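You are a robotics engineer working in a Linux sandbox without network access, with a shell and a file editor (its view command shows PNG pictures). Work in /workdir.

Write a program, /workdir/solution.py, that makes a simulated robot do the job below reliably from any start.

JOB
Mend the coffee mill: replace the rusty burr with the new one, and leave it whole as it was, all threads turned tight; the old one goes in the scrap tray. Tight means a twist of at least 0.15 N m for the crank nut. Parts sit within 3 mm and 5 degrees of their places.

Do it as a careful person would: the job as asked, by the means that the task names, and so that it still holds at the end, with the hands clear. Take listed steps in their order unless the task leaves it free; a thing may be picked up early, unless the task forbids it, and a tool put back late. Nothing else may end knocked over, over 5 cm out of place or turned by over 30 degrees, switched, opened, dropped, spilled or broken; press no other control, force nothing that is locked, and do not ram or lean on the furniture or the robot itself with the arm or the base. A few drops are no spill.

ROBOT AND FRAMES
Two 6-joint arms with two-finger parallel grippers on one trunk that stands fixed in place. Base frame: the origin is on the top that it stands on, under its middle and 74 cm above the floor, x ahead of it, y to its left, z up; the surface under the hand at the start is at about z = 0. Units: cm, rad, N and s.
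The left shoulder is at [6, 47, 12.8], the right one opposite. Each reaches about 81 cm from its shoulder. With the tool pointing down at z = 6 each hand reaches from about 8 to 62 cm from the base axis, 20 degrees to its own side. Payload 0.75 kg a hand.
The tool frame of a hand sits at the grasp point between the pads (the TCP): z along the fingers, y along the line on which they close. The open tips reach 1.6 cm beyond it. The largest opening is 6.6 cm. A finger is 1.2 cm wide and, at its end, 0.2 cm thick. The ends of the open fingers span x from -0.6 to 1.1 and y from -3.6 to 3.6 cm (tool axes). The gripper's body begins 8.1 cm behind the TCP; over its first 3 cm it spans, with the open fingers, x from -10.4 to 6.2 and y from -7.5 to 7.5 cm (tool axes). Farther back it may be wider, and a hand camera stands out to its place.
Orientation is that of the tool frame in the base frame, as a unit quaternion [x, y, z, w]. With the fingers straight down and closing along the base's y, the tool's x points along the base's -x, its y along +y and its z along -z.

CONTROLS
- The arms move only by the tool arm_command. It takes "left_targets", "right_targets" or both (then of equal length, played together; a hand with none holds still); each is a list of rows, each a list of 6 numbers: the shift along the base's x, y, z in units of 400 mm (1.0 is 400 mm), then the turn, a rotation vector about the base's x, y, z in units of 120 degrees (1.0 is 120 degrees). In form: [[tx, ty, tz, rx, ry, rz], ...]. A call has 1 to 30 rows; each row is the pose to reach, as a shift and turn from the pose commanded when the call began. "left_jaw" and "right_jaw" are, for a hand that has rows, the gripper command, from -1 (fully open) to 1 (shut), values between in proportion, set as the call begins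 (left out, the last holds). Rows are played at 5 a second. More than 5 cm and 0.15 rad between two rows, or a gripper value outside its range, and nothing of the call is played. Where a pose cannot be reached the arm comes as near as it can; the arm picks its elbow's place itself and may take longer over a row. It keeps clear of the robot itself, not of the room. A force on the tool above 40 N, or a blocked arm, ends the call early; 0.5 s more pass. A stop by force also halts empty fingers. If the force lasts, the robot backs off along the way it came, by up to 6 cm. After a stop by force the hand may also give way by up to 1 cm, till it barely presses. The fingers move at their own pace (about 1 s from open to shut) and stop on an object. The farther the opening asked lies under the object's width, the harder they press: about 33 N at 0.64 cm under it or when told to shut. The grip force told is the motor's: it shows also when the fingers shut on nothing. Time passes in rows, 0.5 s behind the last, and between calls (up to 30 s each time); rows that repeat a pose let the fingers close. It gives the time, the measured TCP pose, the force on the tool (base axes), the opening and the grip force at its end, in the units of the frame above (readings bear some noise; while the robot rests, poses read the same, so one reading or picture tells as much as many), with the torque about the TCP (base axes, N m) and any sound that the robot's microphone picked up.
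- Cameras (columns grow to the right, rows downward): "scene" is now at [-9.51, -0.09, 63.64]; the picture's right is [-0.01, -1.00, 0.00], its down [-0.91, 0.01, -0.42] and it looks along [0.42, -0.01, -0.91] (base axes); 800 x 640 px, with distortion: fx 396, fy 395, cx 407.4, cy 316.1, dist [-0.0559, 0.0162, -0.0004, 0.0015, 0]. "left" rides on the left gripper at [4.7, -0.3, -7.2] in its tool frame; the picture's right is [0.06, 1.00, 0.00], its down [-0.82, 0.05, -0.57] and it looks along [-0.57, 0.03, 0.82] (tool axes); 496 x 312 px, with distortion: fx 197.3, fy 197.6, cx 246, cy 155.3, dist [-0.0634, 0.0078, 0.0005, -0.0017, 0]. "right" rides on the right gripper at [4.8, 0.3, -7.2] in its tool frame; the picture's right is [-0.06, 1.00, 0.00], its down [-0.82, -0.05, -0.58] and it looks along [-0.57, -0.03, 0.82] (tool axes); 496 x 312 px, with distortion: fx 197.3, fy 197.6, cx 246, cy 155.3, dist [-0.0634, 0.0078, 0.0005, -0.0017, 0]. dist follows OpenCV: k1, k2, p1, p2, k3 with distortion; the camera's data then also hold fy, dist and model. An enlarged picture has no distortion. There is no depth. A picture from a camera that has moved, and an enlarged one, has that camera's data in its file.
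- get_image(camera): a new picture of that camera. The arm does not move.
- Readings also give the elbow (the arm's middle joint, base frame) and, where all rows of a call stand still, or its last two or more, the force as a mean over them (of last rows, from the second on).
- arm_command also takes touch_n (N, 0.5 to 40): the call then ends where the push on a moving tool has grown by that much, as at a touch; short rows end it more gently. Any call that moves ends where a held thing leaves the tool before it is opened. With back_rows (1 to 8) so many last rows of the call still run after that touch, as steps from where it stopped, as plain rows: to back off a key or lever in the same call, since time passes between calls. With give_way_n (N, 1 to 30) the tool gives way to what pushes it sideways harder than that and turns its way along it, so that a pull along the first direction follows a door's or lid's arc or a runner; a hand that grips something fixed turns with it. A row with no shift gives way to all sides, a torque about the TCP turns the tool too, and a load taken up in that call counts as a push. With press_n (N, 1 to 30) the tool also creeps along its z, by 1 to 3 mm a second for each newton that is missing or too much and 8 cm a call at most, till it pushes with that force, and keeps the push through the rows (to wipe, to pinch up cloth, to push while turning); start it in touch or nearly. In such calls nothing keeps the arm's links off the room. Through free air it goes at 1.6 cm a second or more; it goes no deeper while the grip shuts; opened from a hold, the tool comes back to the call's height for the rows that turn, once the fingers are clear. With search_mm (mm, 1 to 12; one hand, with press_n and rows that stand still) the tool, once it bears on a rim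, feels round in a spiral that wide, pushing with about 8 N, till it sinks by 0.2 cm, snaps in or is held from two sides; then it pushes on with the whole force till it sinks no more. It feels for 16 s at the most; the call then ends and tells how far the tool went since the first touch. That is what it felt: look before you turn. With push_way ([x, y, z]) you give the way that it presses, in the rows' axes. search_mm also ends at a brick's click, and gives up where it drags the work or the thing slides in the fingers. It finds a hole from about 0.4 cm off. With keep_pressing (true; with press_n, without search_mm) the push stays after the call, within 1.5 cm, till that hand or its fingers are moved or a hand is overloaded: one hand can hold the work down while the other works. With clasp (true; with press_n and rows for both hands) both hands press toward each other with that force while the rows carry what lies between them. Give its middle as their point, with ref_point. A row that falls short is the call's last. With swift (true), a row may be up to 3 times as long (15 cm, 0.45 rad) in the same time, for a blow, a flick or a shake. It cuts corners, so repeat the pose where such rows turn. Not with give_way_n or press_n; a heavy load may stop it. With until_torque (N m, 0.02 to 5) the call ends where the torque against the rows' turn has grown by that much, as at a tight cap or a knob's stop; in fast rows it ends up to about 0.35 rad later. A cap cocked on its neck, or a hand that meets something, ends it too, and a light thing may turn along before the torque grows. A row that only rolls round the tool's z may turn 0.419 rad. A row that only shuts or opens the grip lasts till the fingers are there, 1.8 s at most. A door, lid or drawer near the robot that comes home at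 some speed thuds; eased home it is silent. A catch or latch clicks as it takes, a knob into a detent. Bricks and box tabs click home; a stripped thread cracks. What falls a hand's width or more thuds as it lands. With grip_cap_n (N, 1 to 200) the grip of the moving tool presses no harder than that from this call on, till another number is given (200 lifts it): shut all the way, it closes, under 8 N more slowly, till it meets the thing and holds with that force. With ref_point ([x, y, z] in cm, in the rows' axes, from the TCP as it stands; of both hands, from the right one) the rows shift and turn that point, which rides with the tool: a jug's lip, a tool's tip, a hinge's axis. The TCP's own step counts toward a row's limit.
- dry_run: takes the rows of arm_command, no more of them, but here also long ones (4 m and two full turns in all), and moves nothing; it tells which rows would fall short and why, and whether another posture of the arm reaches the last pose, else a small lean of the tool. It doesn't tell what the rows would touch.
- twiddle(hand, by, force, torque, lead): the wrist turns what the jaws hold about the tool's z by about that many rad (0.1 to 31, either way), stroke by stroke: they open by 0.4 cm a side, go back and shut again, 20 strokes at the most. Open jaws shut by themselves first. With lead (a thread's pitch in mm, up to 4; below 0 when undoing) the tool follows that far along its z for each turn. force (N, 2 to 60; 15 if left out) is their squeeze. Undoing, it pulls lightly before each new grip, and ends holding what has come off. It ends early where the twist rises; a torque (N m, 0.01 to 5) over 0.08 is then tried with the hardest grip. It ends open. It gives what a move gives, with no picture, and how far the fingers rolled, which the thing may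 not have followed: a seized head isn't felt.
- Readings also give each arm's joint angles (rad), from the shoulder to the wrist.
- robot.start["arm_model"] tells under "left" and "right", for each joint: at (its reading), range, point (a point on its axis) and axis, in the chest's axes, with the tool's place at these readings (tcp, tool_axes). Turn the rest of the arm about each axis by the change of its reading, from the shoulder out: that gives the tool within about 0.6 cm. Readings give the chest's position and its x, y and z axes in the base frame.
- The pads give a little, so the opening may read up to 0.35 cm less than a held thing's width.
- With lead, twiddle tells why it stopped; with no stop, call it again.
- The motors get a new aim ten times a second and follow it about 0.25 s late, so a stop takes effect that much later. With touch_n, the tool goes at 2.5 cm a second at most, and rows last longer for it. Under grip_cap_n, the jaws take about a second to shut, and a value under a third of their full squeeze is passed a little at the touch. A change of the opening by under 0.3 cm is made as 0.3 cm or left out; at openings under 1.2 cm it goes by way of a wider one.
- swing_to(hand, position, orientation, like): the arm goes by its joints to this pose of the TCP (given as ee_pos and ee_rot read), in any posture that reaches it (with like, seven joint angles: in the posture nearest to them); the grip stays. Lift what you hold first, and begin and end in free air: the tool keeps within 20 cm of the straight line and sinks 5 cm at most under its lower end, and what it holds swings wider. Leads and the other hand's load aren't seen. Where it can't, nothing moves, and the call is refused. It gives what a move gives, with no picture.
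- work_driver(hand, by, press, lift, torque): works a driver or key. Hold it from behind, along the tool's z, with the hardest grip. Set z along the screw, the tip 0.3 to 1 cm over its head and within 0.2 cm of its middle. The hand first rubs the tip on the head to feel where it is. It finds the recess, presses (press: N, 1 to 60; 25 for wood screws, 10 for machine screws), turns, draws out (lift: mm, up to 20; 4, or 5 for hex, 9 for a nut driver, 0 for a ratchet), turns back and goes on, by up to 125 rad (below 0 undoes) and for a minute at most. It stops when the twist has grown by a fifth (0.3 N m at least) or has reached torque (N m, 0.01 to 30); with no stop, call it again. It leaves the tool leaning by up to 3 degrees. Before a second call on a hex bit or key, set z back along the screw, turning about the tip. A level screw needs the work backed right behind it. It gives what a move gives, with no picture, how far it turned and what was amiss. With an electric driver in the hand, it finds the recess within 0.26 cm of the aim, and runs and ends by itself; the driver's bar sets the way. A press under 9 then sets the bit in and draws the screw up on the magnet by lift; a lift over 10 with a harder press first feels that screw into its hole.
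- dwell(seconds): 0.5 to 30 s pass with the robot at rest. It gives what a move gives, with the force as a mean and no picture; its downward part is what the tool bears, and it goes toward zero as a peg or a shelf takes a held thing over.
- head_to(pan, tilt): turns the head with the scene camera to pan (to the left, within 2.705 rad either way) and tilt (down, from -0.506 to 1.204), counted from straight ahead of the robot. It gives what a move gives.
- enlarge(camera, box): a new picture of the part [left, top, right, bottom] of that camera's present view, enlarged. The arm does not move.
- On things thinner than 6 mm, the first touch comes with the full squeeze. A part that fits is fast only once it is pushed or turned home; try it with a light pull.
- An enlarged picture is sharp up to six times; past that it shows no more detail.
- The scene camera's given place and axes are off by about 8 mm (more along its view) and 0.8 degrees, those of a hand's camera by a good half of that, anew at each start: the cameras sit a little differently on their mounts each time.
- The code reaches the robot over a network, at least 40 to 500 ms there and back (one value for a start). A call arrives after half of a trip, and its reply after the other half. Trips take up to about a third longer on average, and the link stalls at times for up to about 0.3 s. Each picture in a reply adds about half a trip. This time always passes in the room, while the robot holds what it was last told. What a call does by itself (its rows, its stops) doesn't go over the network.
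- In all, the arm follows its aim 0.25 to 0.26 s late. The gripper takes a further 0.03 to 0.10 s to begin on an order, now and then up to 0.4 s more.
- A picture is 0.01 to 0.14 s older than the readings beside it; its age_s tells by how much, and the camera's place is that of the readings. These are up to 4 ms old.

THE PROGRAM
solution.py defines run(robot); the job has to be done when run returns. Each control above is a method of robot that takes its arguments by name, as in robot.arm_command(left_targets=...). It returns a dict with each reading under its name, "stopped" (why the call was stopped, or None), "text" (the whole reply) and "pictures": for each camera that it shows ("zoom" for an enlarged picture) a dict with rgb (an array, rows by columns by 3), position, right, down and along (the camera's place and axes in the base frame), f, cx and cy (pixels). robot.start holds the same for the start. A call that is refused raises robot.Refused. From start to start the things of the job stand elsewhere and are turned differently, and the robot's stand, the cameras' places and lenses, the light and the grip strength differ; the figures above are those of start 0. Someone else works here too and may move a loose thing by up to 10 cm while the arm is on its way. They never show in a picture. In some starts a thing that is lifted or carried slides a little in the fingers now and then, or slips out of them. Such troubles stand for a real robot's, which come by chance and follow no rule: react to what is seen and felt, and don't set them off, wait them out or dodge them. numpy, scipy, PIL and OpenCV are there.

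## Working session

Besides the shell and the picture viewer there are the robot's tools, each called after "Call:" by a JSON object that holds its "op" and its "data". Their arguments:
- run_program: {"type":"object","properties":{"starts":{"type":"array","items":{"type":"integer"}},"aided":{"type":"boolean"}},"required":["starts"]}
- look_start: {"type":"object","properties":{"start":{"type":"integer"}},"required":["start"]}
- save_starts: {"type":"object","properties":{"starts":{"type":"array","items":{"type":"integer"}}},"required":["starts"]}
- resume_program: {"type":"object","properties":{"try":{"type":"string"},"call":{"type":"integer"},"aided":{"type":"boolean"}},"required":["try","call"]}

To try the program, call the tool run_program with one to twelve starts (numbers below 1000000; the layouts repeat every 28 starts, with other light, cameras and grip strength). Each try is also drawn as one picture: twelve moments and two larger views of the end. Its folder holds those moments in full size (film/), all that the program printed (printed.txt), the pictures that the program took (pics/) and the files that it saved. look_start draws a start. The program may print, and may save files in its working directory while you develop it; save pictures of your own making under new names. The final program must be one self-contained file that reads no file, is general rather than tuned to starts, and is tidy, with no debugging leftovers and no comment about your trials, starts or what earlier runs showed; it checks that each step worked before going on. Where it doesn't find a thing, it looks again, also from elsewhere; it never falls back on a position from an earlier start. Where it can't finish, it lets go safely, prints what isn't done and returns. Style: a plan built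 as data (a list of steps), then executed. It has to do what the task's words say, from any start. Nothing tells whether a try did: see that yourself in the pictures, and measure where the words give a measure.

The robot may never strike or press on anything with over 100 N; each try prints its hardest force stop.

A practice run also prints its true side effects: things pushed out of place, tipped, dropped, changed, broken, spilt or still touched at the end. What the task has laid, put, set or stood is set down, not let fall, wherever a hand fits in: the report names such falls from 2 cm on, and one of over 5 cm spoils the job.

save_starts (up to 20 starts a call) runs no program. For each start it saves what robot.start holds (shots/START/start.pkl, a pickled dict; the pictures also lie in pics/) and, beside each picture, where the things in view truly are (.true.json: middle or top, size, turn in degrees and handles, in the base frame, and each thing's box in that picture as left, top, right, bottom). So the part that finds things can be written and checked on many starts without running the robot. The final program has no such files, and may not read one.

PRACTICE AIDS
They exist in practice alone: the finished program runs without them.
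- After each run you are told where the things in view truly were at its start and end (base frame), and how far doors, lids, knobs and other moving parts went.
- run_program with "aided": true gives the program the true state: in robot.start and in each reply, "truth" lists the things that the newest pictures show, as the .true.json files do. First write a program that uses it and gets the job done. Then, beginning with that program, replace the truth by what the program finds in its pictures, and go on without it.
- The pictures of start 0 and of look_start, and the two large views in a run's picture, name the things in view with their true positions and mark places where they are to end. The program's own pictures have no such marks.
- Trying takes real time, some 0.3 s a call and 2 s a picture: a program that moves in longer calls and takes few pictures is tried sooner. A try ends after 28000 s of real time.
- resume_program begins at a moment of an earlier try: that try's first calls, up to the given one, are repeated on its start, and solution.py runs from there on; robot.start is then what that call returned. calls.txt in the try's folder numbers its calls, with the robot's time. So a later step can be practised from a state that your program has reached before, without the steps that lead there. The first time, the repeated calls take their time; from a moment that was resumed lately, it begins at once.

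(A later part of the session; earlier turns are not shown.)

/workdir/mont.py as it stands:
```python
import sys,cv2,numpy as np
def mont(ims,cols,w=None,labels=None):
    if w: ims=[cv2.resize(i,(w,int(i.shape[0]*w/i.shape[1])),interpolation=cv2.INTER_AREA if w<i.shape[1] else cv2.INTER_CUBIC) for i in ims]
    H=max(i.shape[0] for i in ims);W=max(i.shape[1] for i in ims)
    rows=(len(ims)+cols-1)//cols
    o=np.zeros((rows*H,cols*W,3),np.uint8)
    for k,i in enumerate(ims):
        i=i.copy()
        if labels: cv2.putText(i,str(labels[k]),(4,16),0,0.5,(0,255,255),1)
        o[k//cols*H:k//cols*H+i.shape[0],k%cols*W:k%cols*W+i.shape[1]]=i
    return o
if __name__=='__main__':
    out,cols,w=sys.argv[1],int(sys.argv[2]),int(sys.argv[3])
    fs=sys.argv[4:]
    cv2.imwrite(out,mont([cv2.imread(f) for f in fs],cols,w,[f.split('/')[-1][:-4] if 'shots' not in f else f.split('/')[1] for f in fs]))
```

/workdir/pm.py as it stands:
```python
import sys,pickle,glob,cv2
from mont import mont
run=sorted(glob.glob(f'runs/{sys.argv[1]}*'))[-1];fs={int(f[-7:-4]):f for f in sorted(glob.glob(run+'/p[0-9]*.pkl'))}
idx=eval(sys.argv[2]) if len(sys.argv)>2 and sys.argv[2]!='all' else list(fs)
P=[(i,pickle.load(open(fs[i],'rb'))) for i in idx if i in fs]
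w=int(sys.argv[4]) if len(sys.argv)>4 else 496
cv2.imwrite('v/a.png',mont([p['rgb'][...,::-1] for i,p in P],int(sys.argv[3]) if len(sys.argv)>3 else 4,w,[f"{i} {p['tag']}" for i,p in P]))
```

```bash
cd /workdir; cut -c1-210 runs/020_start0/log.txt | sed -n 1,200p
```

```text
STEP 0 survey new burr call=2 t=5 pics=0
  p1 mill l  sh=0.80 su=164 d=[-0.97  0.85  0.03  0.07  2.5   0.55] at=[15.12 -4.42 -0.02] 0.1 TRUE [14.5, -5.0, 8.6] y90 t0 z0.0
  p2 mill l  sh=0.81 su=86 d=[ 0.01 -0.05  0.02 -0.29 -0.04 -0.04] at=[15.13 -4.34 -0.  ] 0.1 TRUE [14.5, -5.0, 8.6] y90 t0 z0.0
  p3 mill r  sh=0.86 su=194 d=[-1.06 -0.36  0.34 -0.27  2.12 -2.87] at=[14.88 -5.05 -0.02] -0.2 TRUE [14.5, -5.0, 8.6] y90 t0 z0.0
  p4 mill r  sh=0.87 su=197 d=[ 0.07 -0.03 -0.03  0.22 -0.27  0.  ] at=[14.86 -5.14 -0.01] -0.2 TRUE [14.5, -5.0, 8.6] y90 t0 z0.0
  p5 mill r  sh=0.87 su=186 d=[-0.04 -0.07 -0.01 -0.14  0.11  0.06] at=[15.   -5.16  0.  ] 0.0 TRUE [14.5, -5.0, 8.6] y90 t0 z0.0
  p6 see new burr sh=0.73 su=89 li=0.96 [ 22.59 -37.65  -0.08] [-0.2  0.6 -0.1] TRUE [22.8, -38.3, 1.9] y80 t0 z0.4
  p7 see new burr sh=0.81 su=95 li=1.00 [ 23.   -38.63   0.08] [ 0.5  0.1 -0.1] TRUE [22.8, -38.3, 1.9] y80 t0 z0.4
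STEP 1 unscrew nut call=19 t=46 pics=7
  p8 mill r  sh=0.78 su=161 d=[-0.08  0.03  0.02  0.09  0.24  0.08] at=[15.16 -5.07  0.01] 0.2 TRUE [14.5, -5.0, 8.6] y90 t0 z0.0
  p9 mill r  sh=0.78 su=162 d=[-0.02  0.    0.01  0.05  0.18  0.03] at=[15.19 -5.06  0.  ] 0.2 TRUE [14.5, -5.0, 8.6] y90 t0 z0.0
  p9 see nut sh=0.74 su=67 li=1.00 [15.2  -5.1  15.83] [0.  0.3 0.2] TRUE [14.5, -5.0, 16.7] y90 t0 z15.9
 nut -0.04 0.0 [ 0.36 -1.47 -4.17]
 shut r c25 t=58 p=[15.26 -5.03 17.98] yaw=-80 F=[ 1.6 -0.5 -0.5] Tz=0.06 o=2.44 g=18.5  
 turned r c26 t=62 p=[15.46 -5.23 18.01] yaw=160 F=[1.5 0.4 0.7] Tz=-0.03 o=2.33 g=17.9  
  p10 mill r  sh=0.73 su=47 d=[-0.03 -0.06 -0.03 -0.    0.08  0.06] at=[15.15 -5.   -0.01] 0.2 TRUE [14.5, -5.0, 8.6] y90 t0 z0.0
  p10 see nut sh=0.86 su=78 li=1.00 [15.16 -5.04 15.89] [ 0.1 -0.1  0.2] TRUE [14.5, -5.0, 16.8] y-43 t0 z16.0
 nut 0.04 0.07 [ 0.14  0.04 -0.25]
 shut r c32 t=73 p=[15.29 -4.97 17.9 ] yaw=-80 F=[ 0.5  1.8 -0.2] Tz=0.0 o=2.46 g=17.1  
 turned r c33 t=76 p=[15.38 -5.08 18.  ] yaw=160 F=[2.6 6.6 0.9] Tz=-0.01 o=2.33 g=19.3  
  p11 mill r  sh=0.70 su=46 d=[-0.   -0.04  0.    0.03  0.06  0.04] at=[15.15 -5.01  0.  ] 0.2 TRUE [14.5, -5.0, 8.6] y90 t0 z0.0
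  p11 see nut sh=0.85 su=77 li=1.00 [15.17 -5.04 16.  ] [ 0.1 -0.1  0.2] TRUE [14.5, -5.0, 16.9] y-176 t0 z16.0
 nut 0.12 0.15 [ 0.06  0.13 -0.1 ]
 shut r c38 t=85 p=[15.3  -4.96 17.96] yaw=-80 F=[1.9 4.3 1.3] Tz=0.02 o=2.51 g=18.5  
 turned r c39 t=89 p=[15.35 -5.04 18.04] yaw=160 F=[1.5 6.9 2.8] Tz=-0.04 o=2.49 g=18.9  
  p12 mill r  sh=0.70 su=45 d=[ 0.    0.02 -0.    0.04  0.05  0.03] at=[15.16 -4.99 -0.  ] 0.3 TRUE [14.5, -5.0, 8.6] y90 t0 z0.0
  p12 see nut sh=0.82 su=74 li=1.00 [15.18 -5.05 16.03] [0.  0.2 0.3] TRUE [14.5, -5.0, 17.0] y61 t0 z16.1
 nut 0.16 0.22 [ 0.05  0.1  -0.06]
 shut r c45 t=100 p=[15.29 -4.95 17.87] yaw=-80 F=[2.4 7.7 0.1] Tz=-0.01 o=2.51 g=17.8  
 turned r c46 t=104 p=[15.45 -5.12 17.95] yaw=159 F=[ 3.7  4.2 -2.1] Tz=-0.09 o=2.42 g=17.9  
  p13 mill r  sh=0.71 su=46 d=[-0.01 -0.05 -0.    0.01  0.06  0.04] at=[15.15 -5.03 -0.  ] 0.3 TRUE [14.5, -5.0, 8.6] y90 t0 z0.0
  p13 see nut sh=0.84 su=75 li=1.00 [15.16 -5.08 16.14] [0.1 0.  0.3] TRUE [14.5, -5.0, 17.1] y-55 t0 z16.2
 nut 0.27 0.3 [0.08 0.19 0.07]
 shut r c53 t=116 p=[15.3  -5.06 18.11] yaw=-80 F=[1.1 2.9 0.2] Tz=-0.04 o=2.33 g=19.3  
 turned r c54 t=120 p=[15.27 -5.02 18.21] yaw=159 F=[1.3 2.4 0. ] Tz=-0.06 o=2.33 g=18.7  
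  p14 mill r  sh=0.71 su=47 d=[-0.01 -0.01 -0.02  0.01  0.05  0.03] at=[15.14 -5.02 -0.01] 0.3 TRUE [14.5, -5.0, 8.6] y90 t0 z0.0
  p14 see nut sh=0.80 su=72 li=1.00 [15.16 -5.08 16.19] [0.1 0.1 0.3] TRUE [14.5, -5.0, 17.1] y-178 t0 z16.3
 nut 0.33 0.38 [ 0.15  0.2  -0.05]
 shut r c60 t=130 p=[15.31 -5.11 18.21] yaw=-80 F=[2.4 7.4 3. ] Tz=0.01 o=2.49 g=19.3  
 turned r c61 t=134 p=[15.15 -4.99 18.29] yaw=160 F=[ 0.2  2.8 -0.9] Tz=-0.06 o=2.33 g=18.4  
  p15 mill r  sh=0.70 su=47 d=[-0.01  0.02  0.    0.03  0.04 -0.01] at=[15.15 -5.01 -0.  ] 0.3 TRUE [14.5, -5.0, 8.6] y90 t0 z0.0
  p15 see nut sh=0.79 su=71 li=1.00 [15.16 -5.06 16.3 ] [0.1 0.1 0.3] TRUE [14.5, -5.0, 17.2] y46 t0 z16.4
 nut 0.43 0.45 [ 0.13  0.19 -0.09]
 shut r c66 t=143 p=[15.33 -5.18 18.31] yaw=-80 F=[ 1.  -0.7  0.2] Tz=0.05 o=2.46 g=17.4  
 turned r c67 t=147 p=[15.12 -4.96 18.42] yaw=160 F=[-1.7 -4.3 -1.2] Tz=-0.11 o=2.33 g=18.4  
  p16 mill r  sh=0.72 su=47 d=[ 0.02  0.   -0.01  0.04  0.03  0.01] at=[15.16 -5.02 -0.01] 0.3 TRUE [14.5, -5.0, 8.6] y90 t0 z0.0
  p16 see nut sh=0.77 su=69 li=1.00 [15.19 -5.08 16.35] [0.  0.1 0.3] TRUE [14.5, -5.0, 17.3] y-89 t0 z16.5
 nut 0.49 0.53 [ 0.15  0.11 -0.12]
 shut r c72 t=155 p=[15.31 -5.08 18.3 ] yaw=-80 F=[ 2.4  4.1 -0.7] Tz=0.05 o=2.49 g=19.2  
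 turned r c73 t=159 p=[15.36 -5.07 18.37] yaw=160 F=[ 0.2 -2.9 -2. ] Tz=-0.07 o=2.33 g=18.5  
  p17 mill r  sh=0.69 su=46 d=[-0.02  0.   -0.01  0.02  0.03 -0.01] at=[15.14 -5.02 -0.  ] 0.3 TRUE [14.5, -5.0, 8.6] y90 t0 z0.0
  p17 see nut sh=0.80 su=72 li=1.00 [15.16 -5.07 16.43] [0.  0.1 0.3] TRUE [14.5, -5.0, 17.4] y138 t0 z16.5
 nut 0.57 0.6 [ 0.08  0.19 -0.01]
 shut r c78 t=167 p=[15.3  -5.15 18.27] yaw=-80 F=[ 1.8  2.2 -0.7] Tz=-0.04 o=2.49 g=17.4  
 turned r c79 t=171 p=[15.2  -5.   18.36] yaw=160 F=[0.  2.  0.5] Tz=-0.08 o=2.33 g=19.6  
  p18 mill r  sh=0.72 su=47 d=[-0.01 -0.01  0.    0.06  0.05 -0.05] at=[15.14 -5.04  0.  ] 0.2 TRUE [14.5, -5.0, 8.6] y90 t0 z0.0
  p18 see nut sh=0.80 su=72 li=1.00 [15.16 -5.11 16.52] [0.1 0.2 0.2] TRUE [14.5, -5.0, 17.5] y1 t0 z16.6
 nut 0.65 0.67 [0.2  0.08 0.05]
 shut r c84 t=180 p=[15.28 -5.03 18.39] yaw=-80 F=[ 1.9  3.  -0.4] Tz=0.07 o=2.4 g=18.3  
 turned r c85 t=184 p=[15.32 -5.09 18.42] yaw=160 F=[ 1.4  0.  -0.7] Tz=-0.03 o=2.33 g=19.0  
  p19 mill r  sh=0.71 su=48 d=[ 0.02 -0.   -0.02  0.03  0.02 -0.03] at=[15.17 -5.04 -0.01] 0.2 TRUE [14.5, -5.0, 8.6] y90 t0 z0.0
  p19 see nut sh=0.80 su=72 li=1.00 [15.17 -5.12 16.54] [0.  0.2 0.2] TRUE [14.5, -5.0, 17.5] y-131 t0 z16.6
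 nut 0.68 0.75 [0.16 0.16 0.11]
 shut r c91 t=194 p=[15.27 -5.12 18.5 ] yaw=-80 F=[1.7 2.7 0.2] Tz=0.02 o=2.49 g=17.9  
 turned r c92 t=198 p=[15.23 -5.08 18.53] yaw=159 F=[ 0.3 -2.3 -4.7] Tz=-0.01 o=2.49 g=18.1  
STEP 2 park nut call=93 t=200 pics=19
  p20 mill r  sh=0.87 su=102 d=[ 0.07 -0.    0.01 -0.08 -0.13 -0.08] at=[15.21 -4.99  0.01] 0.2 TRUE [14.5, -5.0, 8.6] y90 t0 z0.0
  p20 see nut sh=0.88 su=79 li=1.00 [15.19 -4.99 16.64] [-0.1 -0.2  0.2] TRUE [14.5, -5.0, 17.5] y104 t0 z16.6
 at r c97 t=209 p=[15.42 -4.96 18.63] err=[ 0.05  0.02  0.11  0.17 -0.09 -0.26] F=[1.  5.3 2.7] Tz=0.0 o=4.18 g=0.0  
 shut r c98 t=211 p=[15.42 -5.   18.63] yaw=-0 F=[ 1.3 -0.8 -0.4] Tz=-0.02 o=2.35 g=13.1  
  p21 held nut sh=0.75 su=53 li=1.00 [ 0.18 -0.    2.05] [  0.4   0.6 179.7] TRUE [14.4, -5.1, 19.5] y112 t1 z18.6
 spot 14.05 [ 15.03 -19.03] 1.91
  p23 held nut sh=0.81 su=57 li=1.00 [ 0.12 -0.03  2.12] [  1.2   0.6 179.7] TRUE [14.4, -19.1, 3.7] y112 t1 z2.9
 down r c105 t=221 p=[ 15.04 -18.99   2.04] err=[-0.16  0.04 -0.08  0.3   0.14  0.08] F=[1.  5.1 4.3] Tz=0.0 o=2.35 g=13.1  
  p24 see nut sh=0.85 su=77 li=0.99 [ 14.86 -18.94   0.03] [-0.2 -0.1  0.2] TRUE [14.3, -18.9, 0.9] y112 t0 z0.0
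STEP 3 park crank call=108 t=224 pics=24
  p25 mill r  sh=0.88 su=147 d=[ 0.07  0.1   0.01  0.02 -0.29 -0.02] at=[15.37 -4.94  0.  ] 0.4 TRUE [14.5, -5.0, 8.6] y90 t0 z0.0
  p25 see crank sh=0.70 su=109 li=0.87 [15.35 -4.82 14.44] [ 0.4 -0.9  0.4] TRUE [14.5, -2.7, 15.9] y90 t5 z14.1
 at r c113 t=236 p=[15.41 -4.76 16.42] err=[ 0.04  0.04  0.1  -0.05 -0.   -0.14] F=[1.3 2.  0.3] Tz=0.01 o=3.85 g=0.2  
 shut r c114 t=238 p=[15.4  -4.81 16.44] yaw=90 F=[0.2 4.4 3.6] Tz=-0.01 o=2.35 g=12.1  
  p26 held crank sh=0.81 su=88 li=0.87 [ 0.22 -0.    2.07] [ -2.1   0.5 -87.2] TRUE [14.4, -2.8, 20.3] y89 t1 z18.6
 spot 15.25 [ 29.68 -10.19] 1.3
  p28 held crank sh=0.76 su=83 li=0.93 [ 0.28 -0.01  2.06] [ -6.1   0.8 -86.6] TRUE [31.1, -10.2, 4.3] y-2 t4 z2.5
 down r c121 t=249 p=[ 29.66 -10.28   1.86] err=[-0.08 -0.07 -0.22  0.2   0.   -0.04] F=[ 3.3  4.8 -0.8] Tz=0.01 o=2.35 g=12.3  
  p29 see crank sh=0.68 su=105 li=0.97 [ 29.67 -10.23  -0.23] [  0.2   0.3 -92.2] TRUE [31.1, -10.0, 1.5] y-2 t3 z-0.2
STEP 4 park ring call=124 t=252 pics=29
  p30 mill r  sh=0.90 su=171 d=[-0.01 -0.03 -0.01 -0.13 -0.04 -0.06] at=[15.36 -4.99  0.  ] 0.4 TRUE [14.5, -5.0, 8.6] y90 t0 z0.0
  p30 see ring sh=0.75 su=84 li=0.85 [15.43 -5.   13.39] [0.1 0.1 0.3] TRUE [14.5, -5.0, 14.0] y90 t0 z13.5
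 at r c129 t=263 p=[15.39 -4.96 15.22] err=[-0.13  0.03  0.03  0.08  0.12  0.26] F=[ 1.8 11.   4.4] Tz=-0.05 o=5.37 g=0.1  
 shut r c130 t=265 p=[15.42 -5.   15.2 ] yaw=0 F=[0.3 4.9 1.4] Tz=-0.04 o=3.74 g=12.5  
  p31 held ring sh=0.81 su=83 li=1.00 [0.05 0.   1.75] [  -0.5    0.2 -179.8] TRUE [14.5, -5.2, 19.3] y90 t0 z18.8
 spot 15.54 [ 21.98 -19.04] 1.3
  p33 held ring sh=0.84 su=87 li=0.96 [0.05 0.   1.75] [  -0.4    0.4 -179.7] TRUE [21.4, -18.7, 3.1] y90 t1 z2.5
 down r c137 t=276 p=[ 22.03 -18.91   1.69] err=[ 0.01  0.15 -0.07  0.32 -0.22  0.18] F=[2.  1.7 5.2] Tz=-0.01 o=3.74 g=13.1  
  p34 see ring sh=0.83 su=93 li=0.84 [ 22.02 -18.89   0.03] [0.  0.1 0.1] TRUE [21.3, -18.7, 0.5] y90 t0 z0.0
STEP 5 park sleeve call=140 t=279 pics=34
  p35 mill r  sh=0.89 su=147 d=[-0.02 -0.01 -0.   -0.09 -0.01 -0.01] at=[15.36 -4.98  0.  ] 0.4 TRUE [14.5, -5.0, 8.6] y90 t0 z0.0
  p35 see sleeve sh=0.82 su=102 li=0.86 [15.37 -4.99 11.71] [0.1 0.2 0.4] TRUE [14.5, -5.0, 12.6] y90 t0 z11.7
 at r c145 t=289 p=[15.45 -5.02 13.82] err=[-0.06 -0.04  0.1   0.11  0.02  0.4 ] F=[0.9 4.6 0.8] Tz=0.0 o=3.32 g=0.0  
 shut r c146 t=291 p=[15.45 -5.04 13.81] yaw=0 F=[0.9 5.3 3.1] Tz=0.02 o=1.74 g=12.8  
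  p36 held sleeve sh=0.86 su=76 li=0.80 [0.03 0.01 2.16] [   0.1   -0.  -179.6] TRUE [14.5, -5.1, 19.7] y90 t0 z18.8
 spot 15.51 [  8.77 -19.03] 1.33
  p38 held sleeve sh=0.80 su=70 li=0.97 [0.02 0.01 2.16] [   0.3   -0.2 -179.6] TRUE [8.0, -18.9, 3.3] y90 t1 z2.4
 down r c153 t=302 p=[  8.8  -18.94   2.16] err=[-0.01  0.09 -0.    0.51  0.08 -0.18] F=[-0.9 -2.3  4.5] Tz=0.02 o=1.74 g=12.4  
  p39 see sleeve sh=0.88 su=110 li=0.90 [  8.79 -18.9   -0.01] [-0.  -0.   0.4] TRUE [8.1, -19.0, 0.9] y90 t0 z0.0
STEP 6 park hopper call=156 t=305 pics=39
  p40 mill r  sh=0.88 su=145 d=[-0.01 -0.02  0.01 -0.07 -0.01 -0.01] at=[15.36 -4.99  0.01] 0.4 TRUE [14.5, -5.0, 8.6] y90 t0 z0.0
  p40 see hopper sh=0.73 su=183 li=0.99 [15.4  -5.07  7.27] [-0.1  0.3  0.4] TRUE [14.5, -5.1, 10.1] y90 t0 z7.3
 at r c161 t=315 p=[15.45 -4.97 12.5 ] err=[-0.06  0.01  0.02  0.12  0.15  0.35] F=[2.7 9.2 2.1] Tz=0.01 o=3.23 g=0.1  
 shut r c162 t=317 p=[15.49 -5.02 12.47] yaw=0 F=[1.6 8.6 1.6] Tz=0.01 o=1.78 g=12.2  
  p41 held hopper sh=0.79 su=122 li=1.00 [ 0.01 -0.01  5.2 ] [   0.9    0.2 -179.3] TRUE [14.5, -5.2, 21.4] y90 t0 z18.6
 spot 23.27 [ 30.78 -20.64] 1.04
  p43 held hopper sh=0.74 su=114 li=1.00 [0.01 0.   5.2 ] [   0.9    0.1 -179.8] TRUE [30.0, -20.2, 5.4] y89 t1 z2.5
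 down r c169 t=329 p=[ 30.78 -20.69   5.12] err=[-0.08 -0.04 -0.08  0.15  0.03  0.11] F=[1.1 3.  4. ] Tz=0.02 o=1.78 g=12.7  
  p44 see hopper sh=0.80 su=194 li=0.95 [ 30.71 -20.69  -0.03] [-0.1  0.2 -1.2] TRUE [29.9, -20.3, 2.8] y89 t0 z0.0
STEP 7 scrap rusty burr call=172 t=332 pics=44
  p45 mill r  sh=0.90 su=169 d=[-0.01  0.02  0.02 -0.1  -0.06 -0.  ] at=[15.35 -4.95  0.01] 0.4 TRUE [14.5, -5.0, 8.6] y90 t0 z0.0
  p45 see rusty burr sh=0.63 su=74 li=0.58 [15.35 -5.03  7.43] [-0.   0.   0.4] TRUE [14.5, -5.1, 8.8] y90 t0 z7.3
 at r c177 t=343 p=[15.34 -5.   11.04] err=[-0.16 -0.04  0.01 -0.08 -0.03  0.1 ] F=[-0.2 -3.  -2.2] Tz=0.0 o=3.48 g=0.0  
 shut r c178 t=345 p=[15.31 -4.99 11.07] yaw=-0 F=[ 0.  -3.7  1. ] Tz=-0.02 o=1.76 g=12.9  
  p46 held rusty burr sh=0.69 su=68 li=0.75 [-0.12  0.02  3.82] [   0.9   -0.3 -179.9] TRUE [14.6, -4.9, 20.5] y90 t0 z18.9
 spot 18.33 [29.56 -0.6 ] 1.35
  p48 held rusty burr sh=0.72 su=70 li=0.77 [-0.09  0.02  3.78] [   0.9   -0.4 -179.9] TRUE [28.5, -0.5, 4.1] y90 t1 z2.5
 down r c185 t=357 p=[29.58 -0.58  3.59] err=[ 0.05  0.02 -0.19  0.24  0.04  0.08] F=[-0.4 -1.  -1.9] Tz=0.01 o=1.76 g=12.7  
  p49 see rusty burr sh=0.69 su=80 li=0.82 [29.59 -0.55 -0.02] [-0.2  0.1  0.4] TRUE [28.7, -0.2, 1.5] y90 t0 z0.0
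  p50 see rusty burr sh=0.64 su=74 li=0.81 [29.26  0.47  0.18] [-0.1 -0.2  0.4] TRUE [28.7, -0.2, 1.5] y90 t0 z0.0
 at l c194 t=375 p=[29.4   0.5   3.79] err=[-0.01  0.03 -0.14  0.17  0.02 -0.01] F=[ 0.4  0.6 -1.3] Tz=0.01 o=3.41 g=0.0  
 shut l c195 t=377 p=[29.39  0.56  3.59] yaw=-0 F=[ 2.4 -7.3 -0.2] Tz=0.03 o=1.76 g=12.5  
  p51 held rusty burr sh=0.71 su=71 li=0.82 [0.07 0.04 3.63] [  -2.3   -0.3 -180. ] TRUE [28.6, -0.1, 4.4] y90 t0 z2.9
  p53 held rusty burr sh=0.68 su=70 li=0.87 [0.06 0.04 3.65] [  -2.4   -0.4 -180. ] TRUE [24.5, 26.8, 4.7] y90 t2 z3.1
 down l c202 t=386 p=[24.94 27.53  3.93] err=[ 0.12  0.07 -0.12 -0.15 -0.34  0.2 ] F=[ 0.8  2.  -1.5] Tz=-0.02 o=1.76 g=12.7  
  p54 see rusty burr sh=0.55 su=64 li=0.90 [24.85 27.47  0.52] [-0.2 -0.2  0.5] TRUE [24.6, 26.8, 1.9] y90 t0 z0.4
STEP 8 install new burr call=205 t=390 pics=54
  p55 see new burr sh=0.80 su=94 li=0.96 [ 23.39 -38.61   0.22] [0.8 0.2 0. ] TRUE [22.8, -38.3, 1.9] y80 t0 z0.4
 at r c210 t=400 p=[ 23.49 -38.52   3.94] err=[-0.05  0.09 -0.03  0.17 -0.33 -0.19] F=[0.3 0.1 0.1] Tz=0.05 o=3.26 g=0.0  
 shut r c211 t=401 p=[ 23.47 -38.51   3.93] yaw=0 F=[0.9 1.8 1.6] Tz=0.03 o=1.72 g=15.8  
  p56 held new burr sh=0.69 su=67 li=0.64 [0.14 0.01 3.65] [ -1.3  -0.  179.8] TRUE [22.4, -38.1, 4.6] y80 t0 z3.1
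  p57 held new burr sh=0.68 su=66 li=0.83 [0.13 0.02 3.67] [ -1.   -0.3 179.8] TRUE [16.4, -5.3, 20.8] y81 t1 z19.3
  p57 mill r  sh=0.96 su=132 d=[ 0.05 -0.12 -0.01 -0.11 -0.04 -0.04] at=[15.15 -5.1   0.  ] 0.1 TRUE [14.5, -5.0, 8.6] y90 t0 z0.0
 over r c221 t=421 p=[15.2  -5.09 21.43] err=[-0.    0.01 -0.09  0.01 -0.09  0.08] F=[ 0.7  2.9 -2.2] Tz=0.01 o=1.63 g=13.6  
 in r c222 t=423 p=[15.22 -5.01 19.95] err=[ 0.02  0.09 -0.07  0.23 -0.09  0.08] F=[ 1.1  2.6 -1.5] Tz=-0.01 o=1.63 g=13.6  
  p58 held new burr sh=0.66 su=62 li=0.82 [0.14 0.06 3.62] [  0.2  -1.  179.7] TRUE [14.4, -5.0, 18.0] y65 t1 z16.5
  p58 mill r  sh=0.98 su=82 d=[-0.04  0.   -0.01  0.    0.04  0.  ] at=[15.1  -5.08 -0.  ] 0.1 TRUE [14.5, -5.0, 8.6] y90 t0 z0.0
 foot [ 0.06  0.1  16.35] [-1.38 -0.96]
 seat r c224 t=428 p=[15.27 -5.05 10.81] err=[ 0.02  0.02 -0.08  0.2   0.06  0.03] F=[1.  7.1 1.7] Tz=0.04 o=1.63 g=13.2  
  p59 mill r  sh=0.91 su=144 d=[ 0.02  0.01  0.02 -0.05 -0.06 -0.03] at=[15.13 -5.07  0.01] 0.1 TRUE [14.5, -5.0, 8.6] y90 t0 z0.0
  p59 see new burr sh=0.68 su=78 li=0.74 [15.13 -5.03  7.23] [-0.1  0.   0.1] TRUE [14.5, -5.0, 8.8] y66 t0 z7.3
 sits [ 0.    0.04 -0.05]
STEP 9 install hopper call=227 t=432 pics=59
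  p60 see hopper sh=0.79 su=198 li=0.93 [ 30.46 -20.63  -0.05] [-0.1  0.1 -1.2] TRUE [29.9, -20.3, 2.8] y89 t0 z0.0
 at r c232 t=442 p=[ 30.61 -20.56   5.44] err=[ 0.    0.08  0.28  0.41 -0.13 -0.06] F=[-1.6 -1.3 -0.3] Tz=0.02 o=3.23 g=0.2  
 shut r c233 t=444 p=[ 30.62 -20.61   5.44] yaw=-1 F=[-2.  -1.5  0.3] Tz=-0.01 o=1.76 g=12.7  
  p61 held hopper sh=0.76 su=118 li=1.00 [ 0.2  -0.02  5.51] [   0.3    0.4 -180. ] TRUE [29.9, -20.4, 5.7] y89 t0 z2.9
  p62 held hopper sh=0.78 su=122 li=1.00 [ 0.19 -0.03  5.51] [  0.4   0.5 179.7] TRUE [16.8, -5.1, 22.0] y90 t0 z19.2
  p62 mill r FAIL sh=1.00 su=30 d=[ 0.   -0.01 -0.01 -0.01 -0.01 -0.01] at=[15.13 -5.07  0.01] 0.1 TRUE [14.5, -5.0, 8.6] y90 t0 z0.0
  p62 mill r FAILSHIFTED sh=0.65 su=40 d=[-2.23  0.   -0.01 -0.06 -0.   -0.04] at=[15.13 -5.07  0.01] 0.1 TRUE [14.5, -5.0, 8.6] y90 t0 z0.0
 MISHAP install hopper the mill is not where it was
  p63 held hopper sh=0.80 su=125 li=1.00 [ 0.19 -0.04  5.51] [  0.5   0.5 179.7] TRUE [16.7, -5.0, 22.3] y90 t1 z19.4
  p63 mill r FAIL sh=1.00 su=30 d=[ 0.   -0.01 -0.01 -0.01 -0.   -0.02] at=[15.13 -5.07  0.01] 0.1 TRUE [14.5, -5.0, 8.6] y90 t0 z0.0
  p63 mill r FAILSHIFTED sh=0.48 su=43 d=[-2.82 -0.02 -0.    0.09 -0.   -0.15] at=[15.13 -5.07  0.01] 0.1 TRUE [14.5, -5.0, 8.6] y90 t0 z0.0
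 MISHAP install hopper the mill is not where it was
  p64 held hopper sh=0.81 su=126 li=1.00 [ 0.19 -0.03  5.51] [  0.5   0.5 179.7] TRUE [16.7, -5.0, 22.3] y90 t1 z19.4
  p64 mill r FAIL sh=1.00 su=29 d=[ 0.   -0.01  0.   -0.   -0.   -0.01] at=[15.13 -5.07  0.01] 0.1 TRUE [14.5, -5.0, 8.6] y90 t0 z0.0
  p64 mill r FAILSHIFTED sh=0.44 su=39 d=[-2.81  0.    0.   -0.07 -0.   -0.04] at=[15.13 -5.07  0.01] 0.1 TRUE [14.5, -5.0, 8.6] y90 t0 z0.0
 MISHAP install hopper the mill is not where it was
GAVE UP
END call=247 t=467 pics=64 [ 0.2   0.08 -0.06 -2.47 -0.36 -0.6 ] [ 0.08  0.59 -0.13 -2.09 -1.04 -3.07]
```

```bash
cd /workdir && sed -n '/STEP 8/,$p' runs/020_start2/log.txt | cut -c1-190 | head -48; python pm.py 020_start0 '[56,57,58,59,61,62]' 3 620
```

```text
STEP 8 install new burr call=181 t=351 pics=50
  p51 see new burr sh=0.78 su=91 li=1.00 [ 37.27 -25.15   0.44] [ 0.3  0.5 -0. ] TRUE [37.1, -25.0, 1.9] y11 t0 z0.4
 at r c186 t=361 p=[ 37.41 -25.21   4.16] err=[-0.01 -0.05 -0.03 -0.06 -0.03  0.07] F=[-4.3 -3.  -3.1] Tz=0.03 o=3.38 g=0.1  
 shut r c187 t=363 p=[ 37.42 -25.2    4.17] yaw=0 F=[ 1.5  0.3 -0.6] Tz=0.02 o=1.71 g=12.6  
  p52 held new burr sh=0.67 su=65 li=0.57 [-0.19  0.04  3.93] [   2.1   -0.4 -179.9] TRUE [37.0, -25.1, 4.8] y11 t0 z3.3
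 spot 32.18 [34.08  0.81] 1.09
  p54 held new burr sh=0.69 su=67 li=0.64 [0.11 0.05 3.68] [  -1.    -1.1 -180. ] TRUE [33.2, 1.0, 3.9] y11 t2 z2.3
 down r c194 t=373 p=[34.25  0.79  3.51] err=[ 0.13 -0.03 -0.17  0.   -0.24 -0.  ] F=[-4.3 -7.9 -3. ] Tz=-0.06 o=1.71 g=12.2  
  p55 see new burr sh=0.77 su=90 li=0.90 [34.1   0.8   0.05] [ 0.5 -0.1 -0. ] TRUE [33.6, 0.9, 1.5] y12 t0 z0.0
  p56 see new burr sh=0.72 su=83 li=0.97 [31.9  -0.18 -0.09] [ 0.5 -0.  -0. ] TRUE [33.6, 0.9, 1.5] y12 t0 z0.0
 at l c202 t=390 p=[32.13 -0.16  3.49] err=[ 0.09  0.02 -0.17  0.29  0.13 -0.02] F=[ 3.8 -8.4 -2.1] Tz=-0.05 o=3.27 g=0.1  
 shut l c203 t=392 p=[32.11 -0.15  3.52] yaw=-0 F=[-1.1  1.9  0.6] Tz=0.01 o=1.71 g=12.3  
  p57 held new burr sh=0.70 su=67 li=0.57 [0.08 0.11 3.79] [ -0.2  -1.6 179.9] TRUE [33.6, 1.0, 4.6] y13 t0 z3.0
  p58 held new burr sh=0.65 su=63 li=0.71 [-0.08  0.09  3.9 ] [  1.5  -1.1 180. ] TRUE [21.5, 5.1, 21.0] y13 t2 z19.4
  p58 mill l  sh=0.87 su=126 d=[ 0.01 -0.14 -0.01 -0.06  0.03 -0.06] at=[18.16  4.32 -0.01] 0.2 TRUE [19.5, 5.0, 8.6] y90 t0 z0.0
 over l c208 t=400 p=[18.2   4.27 21.71] err=[ 0.02 -0.04 -0.03 -0.05 -0.04  0.11] F=[ 0.3  0.3 -2.6] Tz=-0.04 o=1.71 g=12.5  
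 in l c209 t=402 p=[18.15  4.29 20.54] err=[-0.03 -0.02  0.31 -0.4  -0.15 -0.02] F=[-0.8  2.6 -1.8] Tz=0.01 o=1.63 g=15.5  
  p59 held new burr sh=0.64 su=60 li=0.51 [0.05 0.04 3.71] [   2.6   -0.6 -180. ] TRUE [19.2, 4.9, 18.6] y24 t3 z17.0
  p59 mill l  sh=0.97 su=80 d=[-0.03  0.03 -0.01  0.04  0.06 -0.07] at=[18.16  4.36 -0.  ] 0.1 TRUE [19.5, 5.0, 8.6] y90 t0 z0.0
 foot [-0.1  -0.14 16.86] [-1.31  0.88]
 MISHAP install new burr the new burr does not go over the spindle
  p60 held new burr sh=0.68 su=64 li=0.33 [0.06 0.05 3.67] [   2.7   -0.6 -180. ] TRUE [21.6, 5.1, 20.9] y23 t1 z19.4
  p60 mill l  sh=0.86 su=124 d=[ 0.06 -0.03  0.   -0.    0.01 -0.01] at=[18.25  4.33  0.  ] 0.0 TRUE [19.5, 5.0, 8.6] y90 t0 z0.0
 over l c218 t=415 p=[18.51  4.33 21.45] err=[ 0.02  0.01 -0.06  0.01 -0.27  0.05] F=[-1.4  1.4 -3. ] Tz=0.02 o=1.63 g=14.6  
 in l c219 t=418 p=[18.49  4.35 19.87] err=[ 0.    0.03 -0.14  0.24 -0.16  0.14] F=[-0.4  2.3 -4.1] Tz=0.02 o=1.63 g=14.4  
  p61 held new burr sh=0.65 su=61 li=0.37 [0.07 0.04 3.69] [   2.5   -0.4 -180. ] TRUE [19.4, 5.0, 17.9] y24 t2 z16.4
  p61 mill l  sh=0.98 su=81 d=[-0.02  0.02 -0.02  0.03  0.05 -0.  ] at=[18.23  4.35 -0.01] 0.0 TRUE [19.5, 5.0, 8.6] y90 t0 z0.0
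 foot [ 0.07 -0.02 16.2 ] [ 0.09 -0.03]
 seat l c221 t=423 p=[18.61  4.29 10.73] err=[ 0.15 -0.05 -0.22  0.14 -0.14 -0.02] F=[ 0.3 -1.  -1.5] Tz=0.02 o=1.63 g=14.3  
  p62 mill l  sh=0.87 su=136 d=[ 0.02  0.03  0.01 -0.04 -0.09 -0.03] at=[18.24  4.38  0.  ] -0.0 TRUE [19.5, 5.0, 8.6] y90 t0 z0.0
  p62 see new burr sh=0.59 su=68 li=0.77 [18.25  4.35  7.42] [-0.4 -0.  -0. ] TRUE [19.5, 5.0, 8.8] y23 t0 z7.3
 sits [ 0.01 -0.03  0.15]
STEP 9 install hopper call=224 t=427 pics=62
  p63 see hopper sh=0.62 su=154 li=1.00 [14.98 26.36  0.1 ] [ 0.2  0.2 -1. ] TRUE [15.7, 27.0, 2.8] y89 t0 z0.0
 at l c229 t=438 p=[15.1  26.31  5.37] err=[-0.02 -0.05  0.07 -0.19  0.12  0.13] F=[-1.6 -0.4 -1.2] Tz=0.03 o=3.23 g=0.1  
 shut l c230 t=440 p=[15.17 26.26  5.37] yaw=-1 F=[ 1.6 -5.7  0.9] Tz=-0.01 o=1.79 g=13.2  
  p64 held hopper sh=0.63 su=99 li=1.00 [-0.04  0.01  5.27] [  1.2   0.  179.9] TRUE [15.8, 27.0, 5.6] y89 t0 z2.8
  p65 held hopper sh=0.72 su=112 li=1.00 [-0.11 -0.04  5.26] [   2.2    0.7 -179.6] TRUE [21.7, 5.0, 21.8] y90 t1 z18.9
  p65 mill l  sh=0.99 su=42 d=[-0.05 -0.03 -0.01 -0.02  0.03  0.07] at=[18.23  4.33 -0.  ] 0.1 TRUE [19.5, 5.0, 8.6] y90 t0 z0.0
 over l c235 t=448 p=[18.3   4.29 22.99] err=[-0.01 -0.03 -0.11  0.22  0.03 -0.17] F=[-0.4  0.8 -3.7] Tz=-0.03 o=1.79 g=13.6  
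 in l c236 t=451 p=[18.32  4.32 21.51] err=[ 0.01  0.01 -0.09  0.22  0.03  0.05] F=[-1.3  2.5 -6.2] Tz=-0.01 o=1.79 g=13.6  
  p66 held hopper sh=0.72 su=112 li=1.00 [-0.13 -0.02  5.27] [  2.4   0.3 179.7] TRUE [19.4, 5.0, 19.0] y90 t2 z16.0
  p66 mill l FAIL sh=0.99 su=27 d=[-0.01  0.03 -0.01  0.03  0.01  0.04] at=[18.23  4.33 -0.  ] 0.1 TRUE [19.5, 5.0, 8.6] y90 t0 z0.0
  p66 mill l FAILSHIFTED sh=1.00 su=27 d=[-0.01  0.04 -0.    0.   -0.    0.13] at=[18.23  4.33 -0.  ] 0.1 TRUE [19.5, 5.0, 8.6] y90 t0 z0.0
 MISHAP install hopper the mill is not where it was
  p67 held hopper sh=0.71 su=111 li=1.00 [-0.11 -0.02  5.27] [   2.2    0.4 -179.8] TRUE [21.6, 5.1, 21.7] y89 t2 z18.6
  p67 mill l  sh=0.99 su=41 d=[ 0.01 -0.02 -0.   -0.02 -0.01  0.06] at=[18.25  4.32 -0.  ] 0.1 TRUE [19.5, 5.0, 8.6] y90 t0 z0.0
 over l c244 t=463 p=[18.35  4.3  23.02] err=[ 0.01  0.   -0.09  0.22 -0.11  0.01] F=[ 0.  -1.3 -2.6] Tz=0.01 o=1.79 g=12.9  
```

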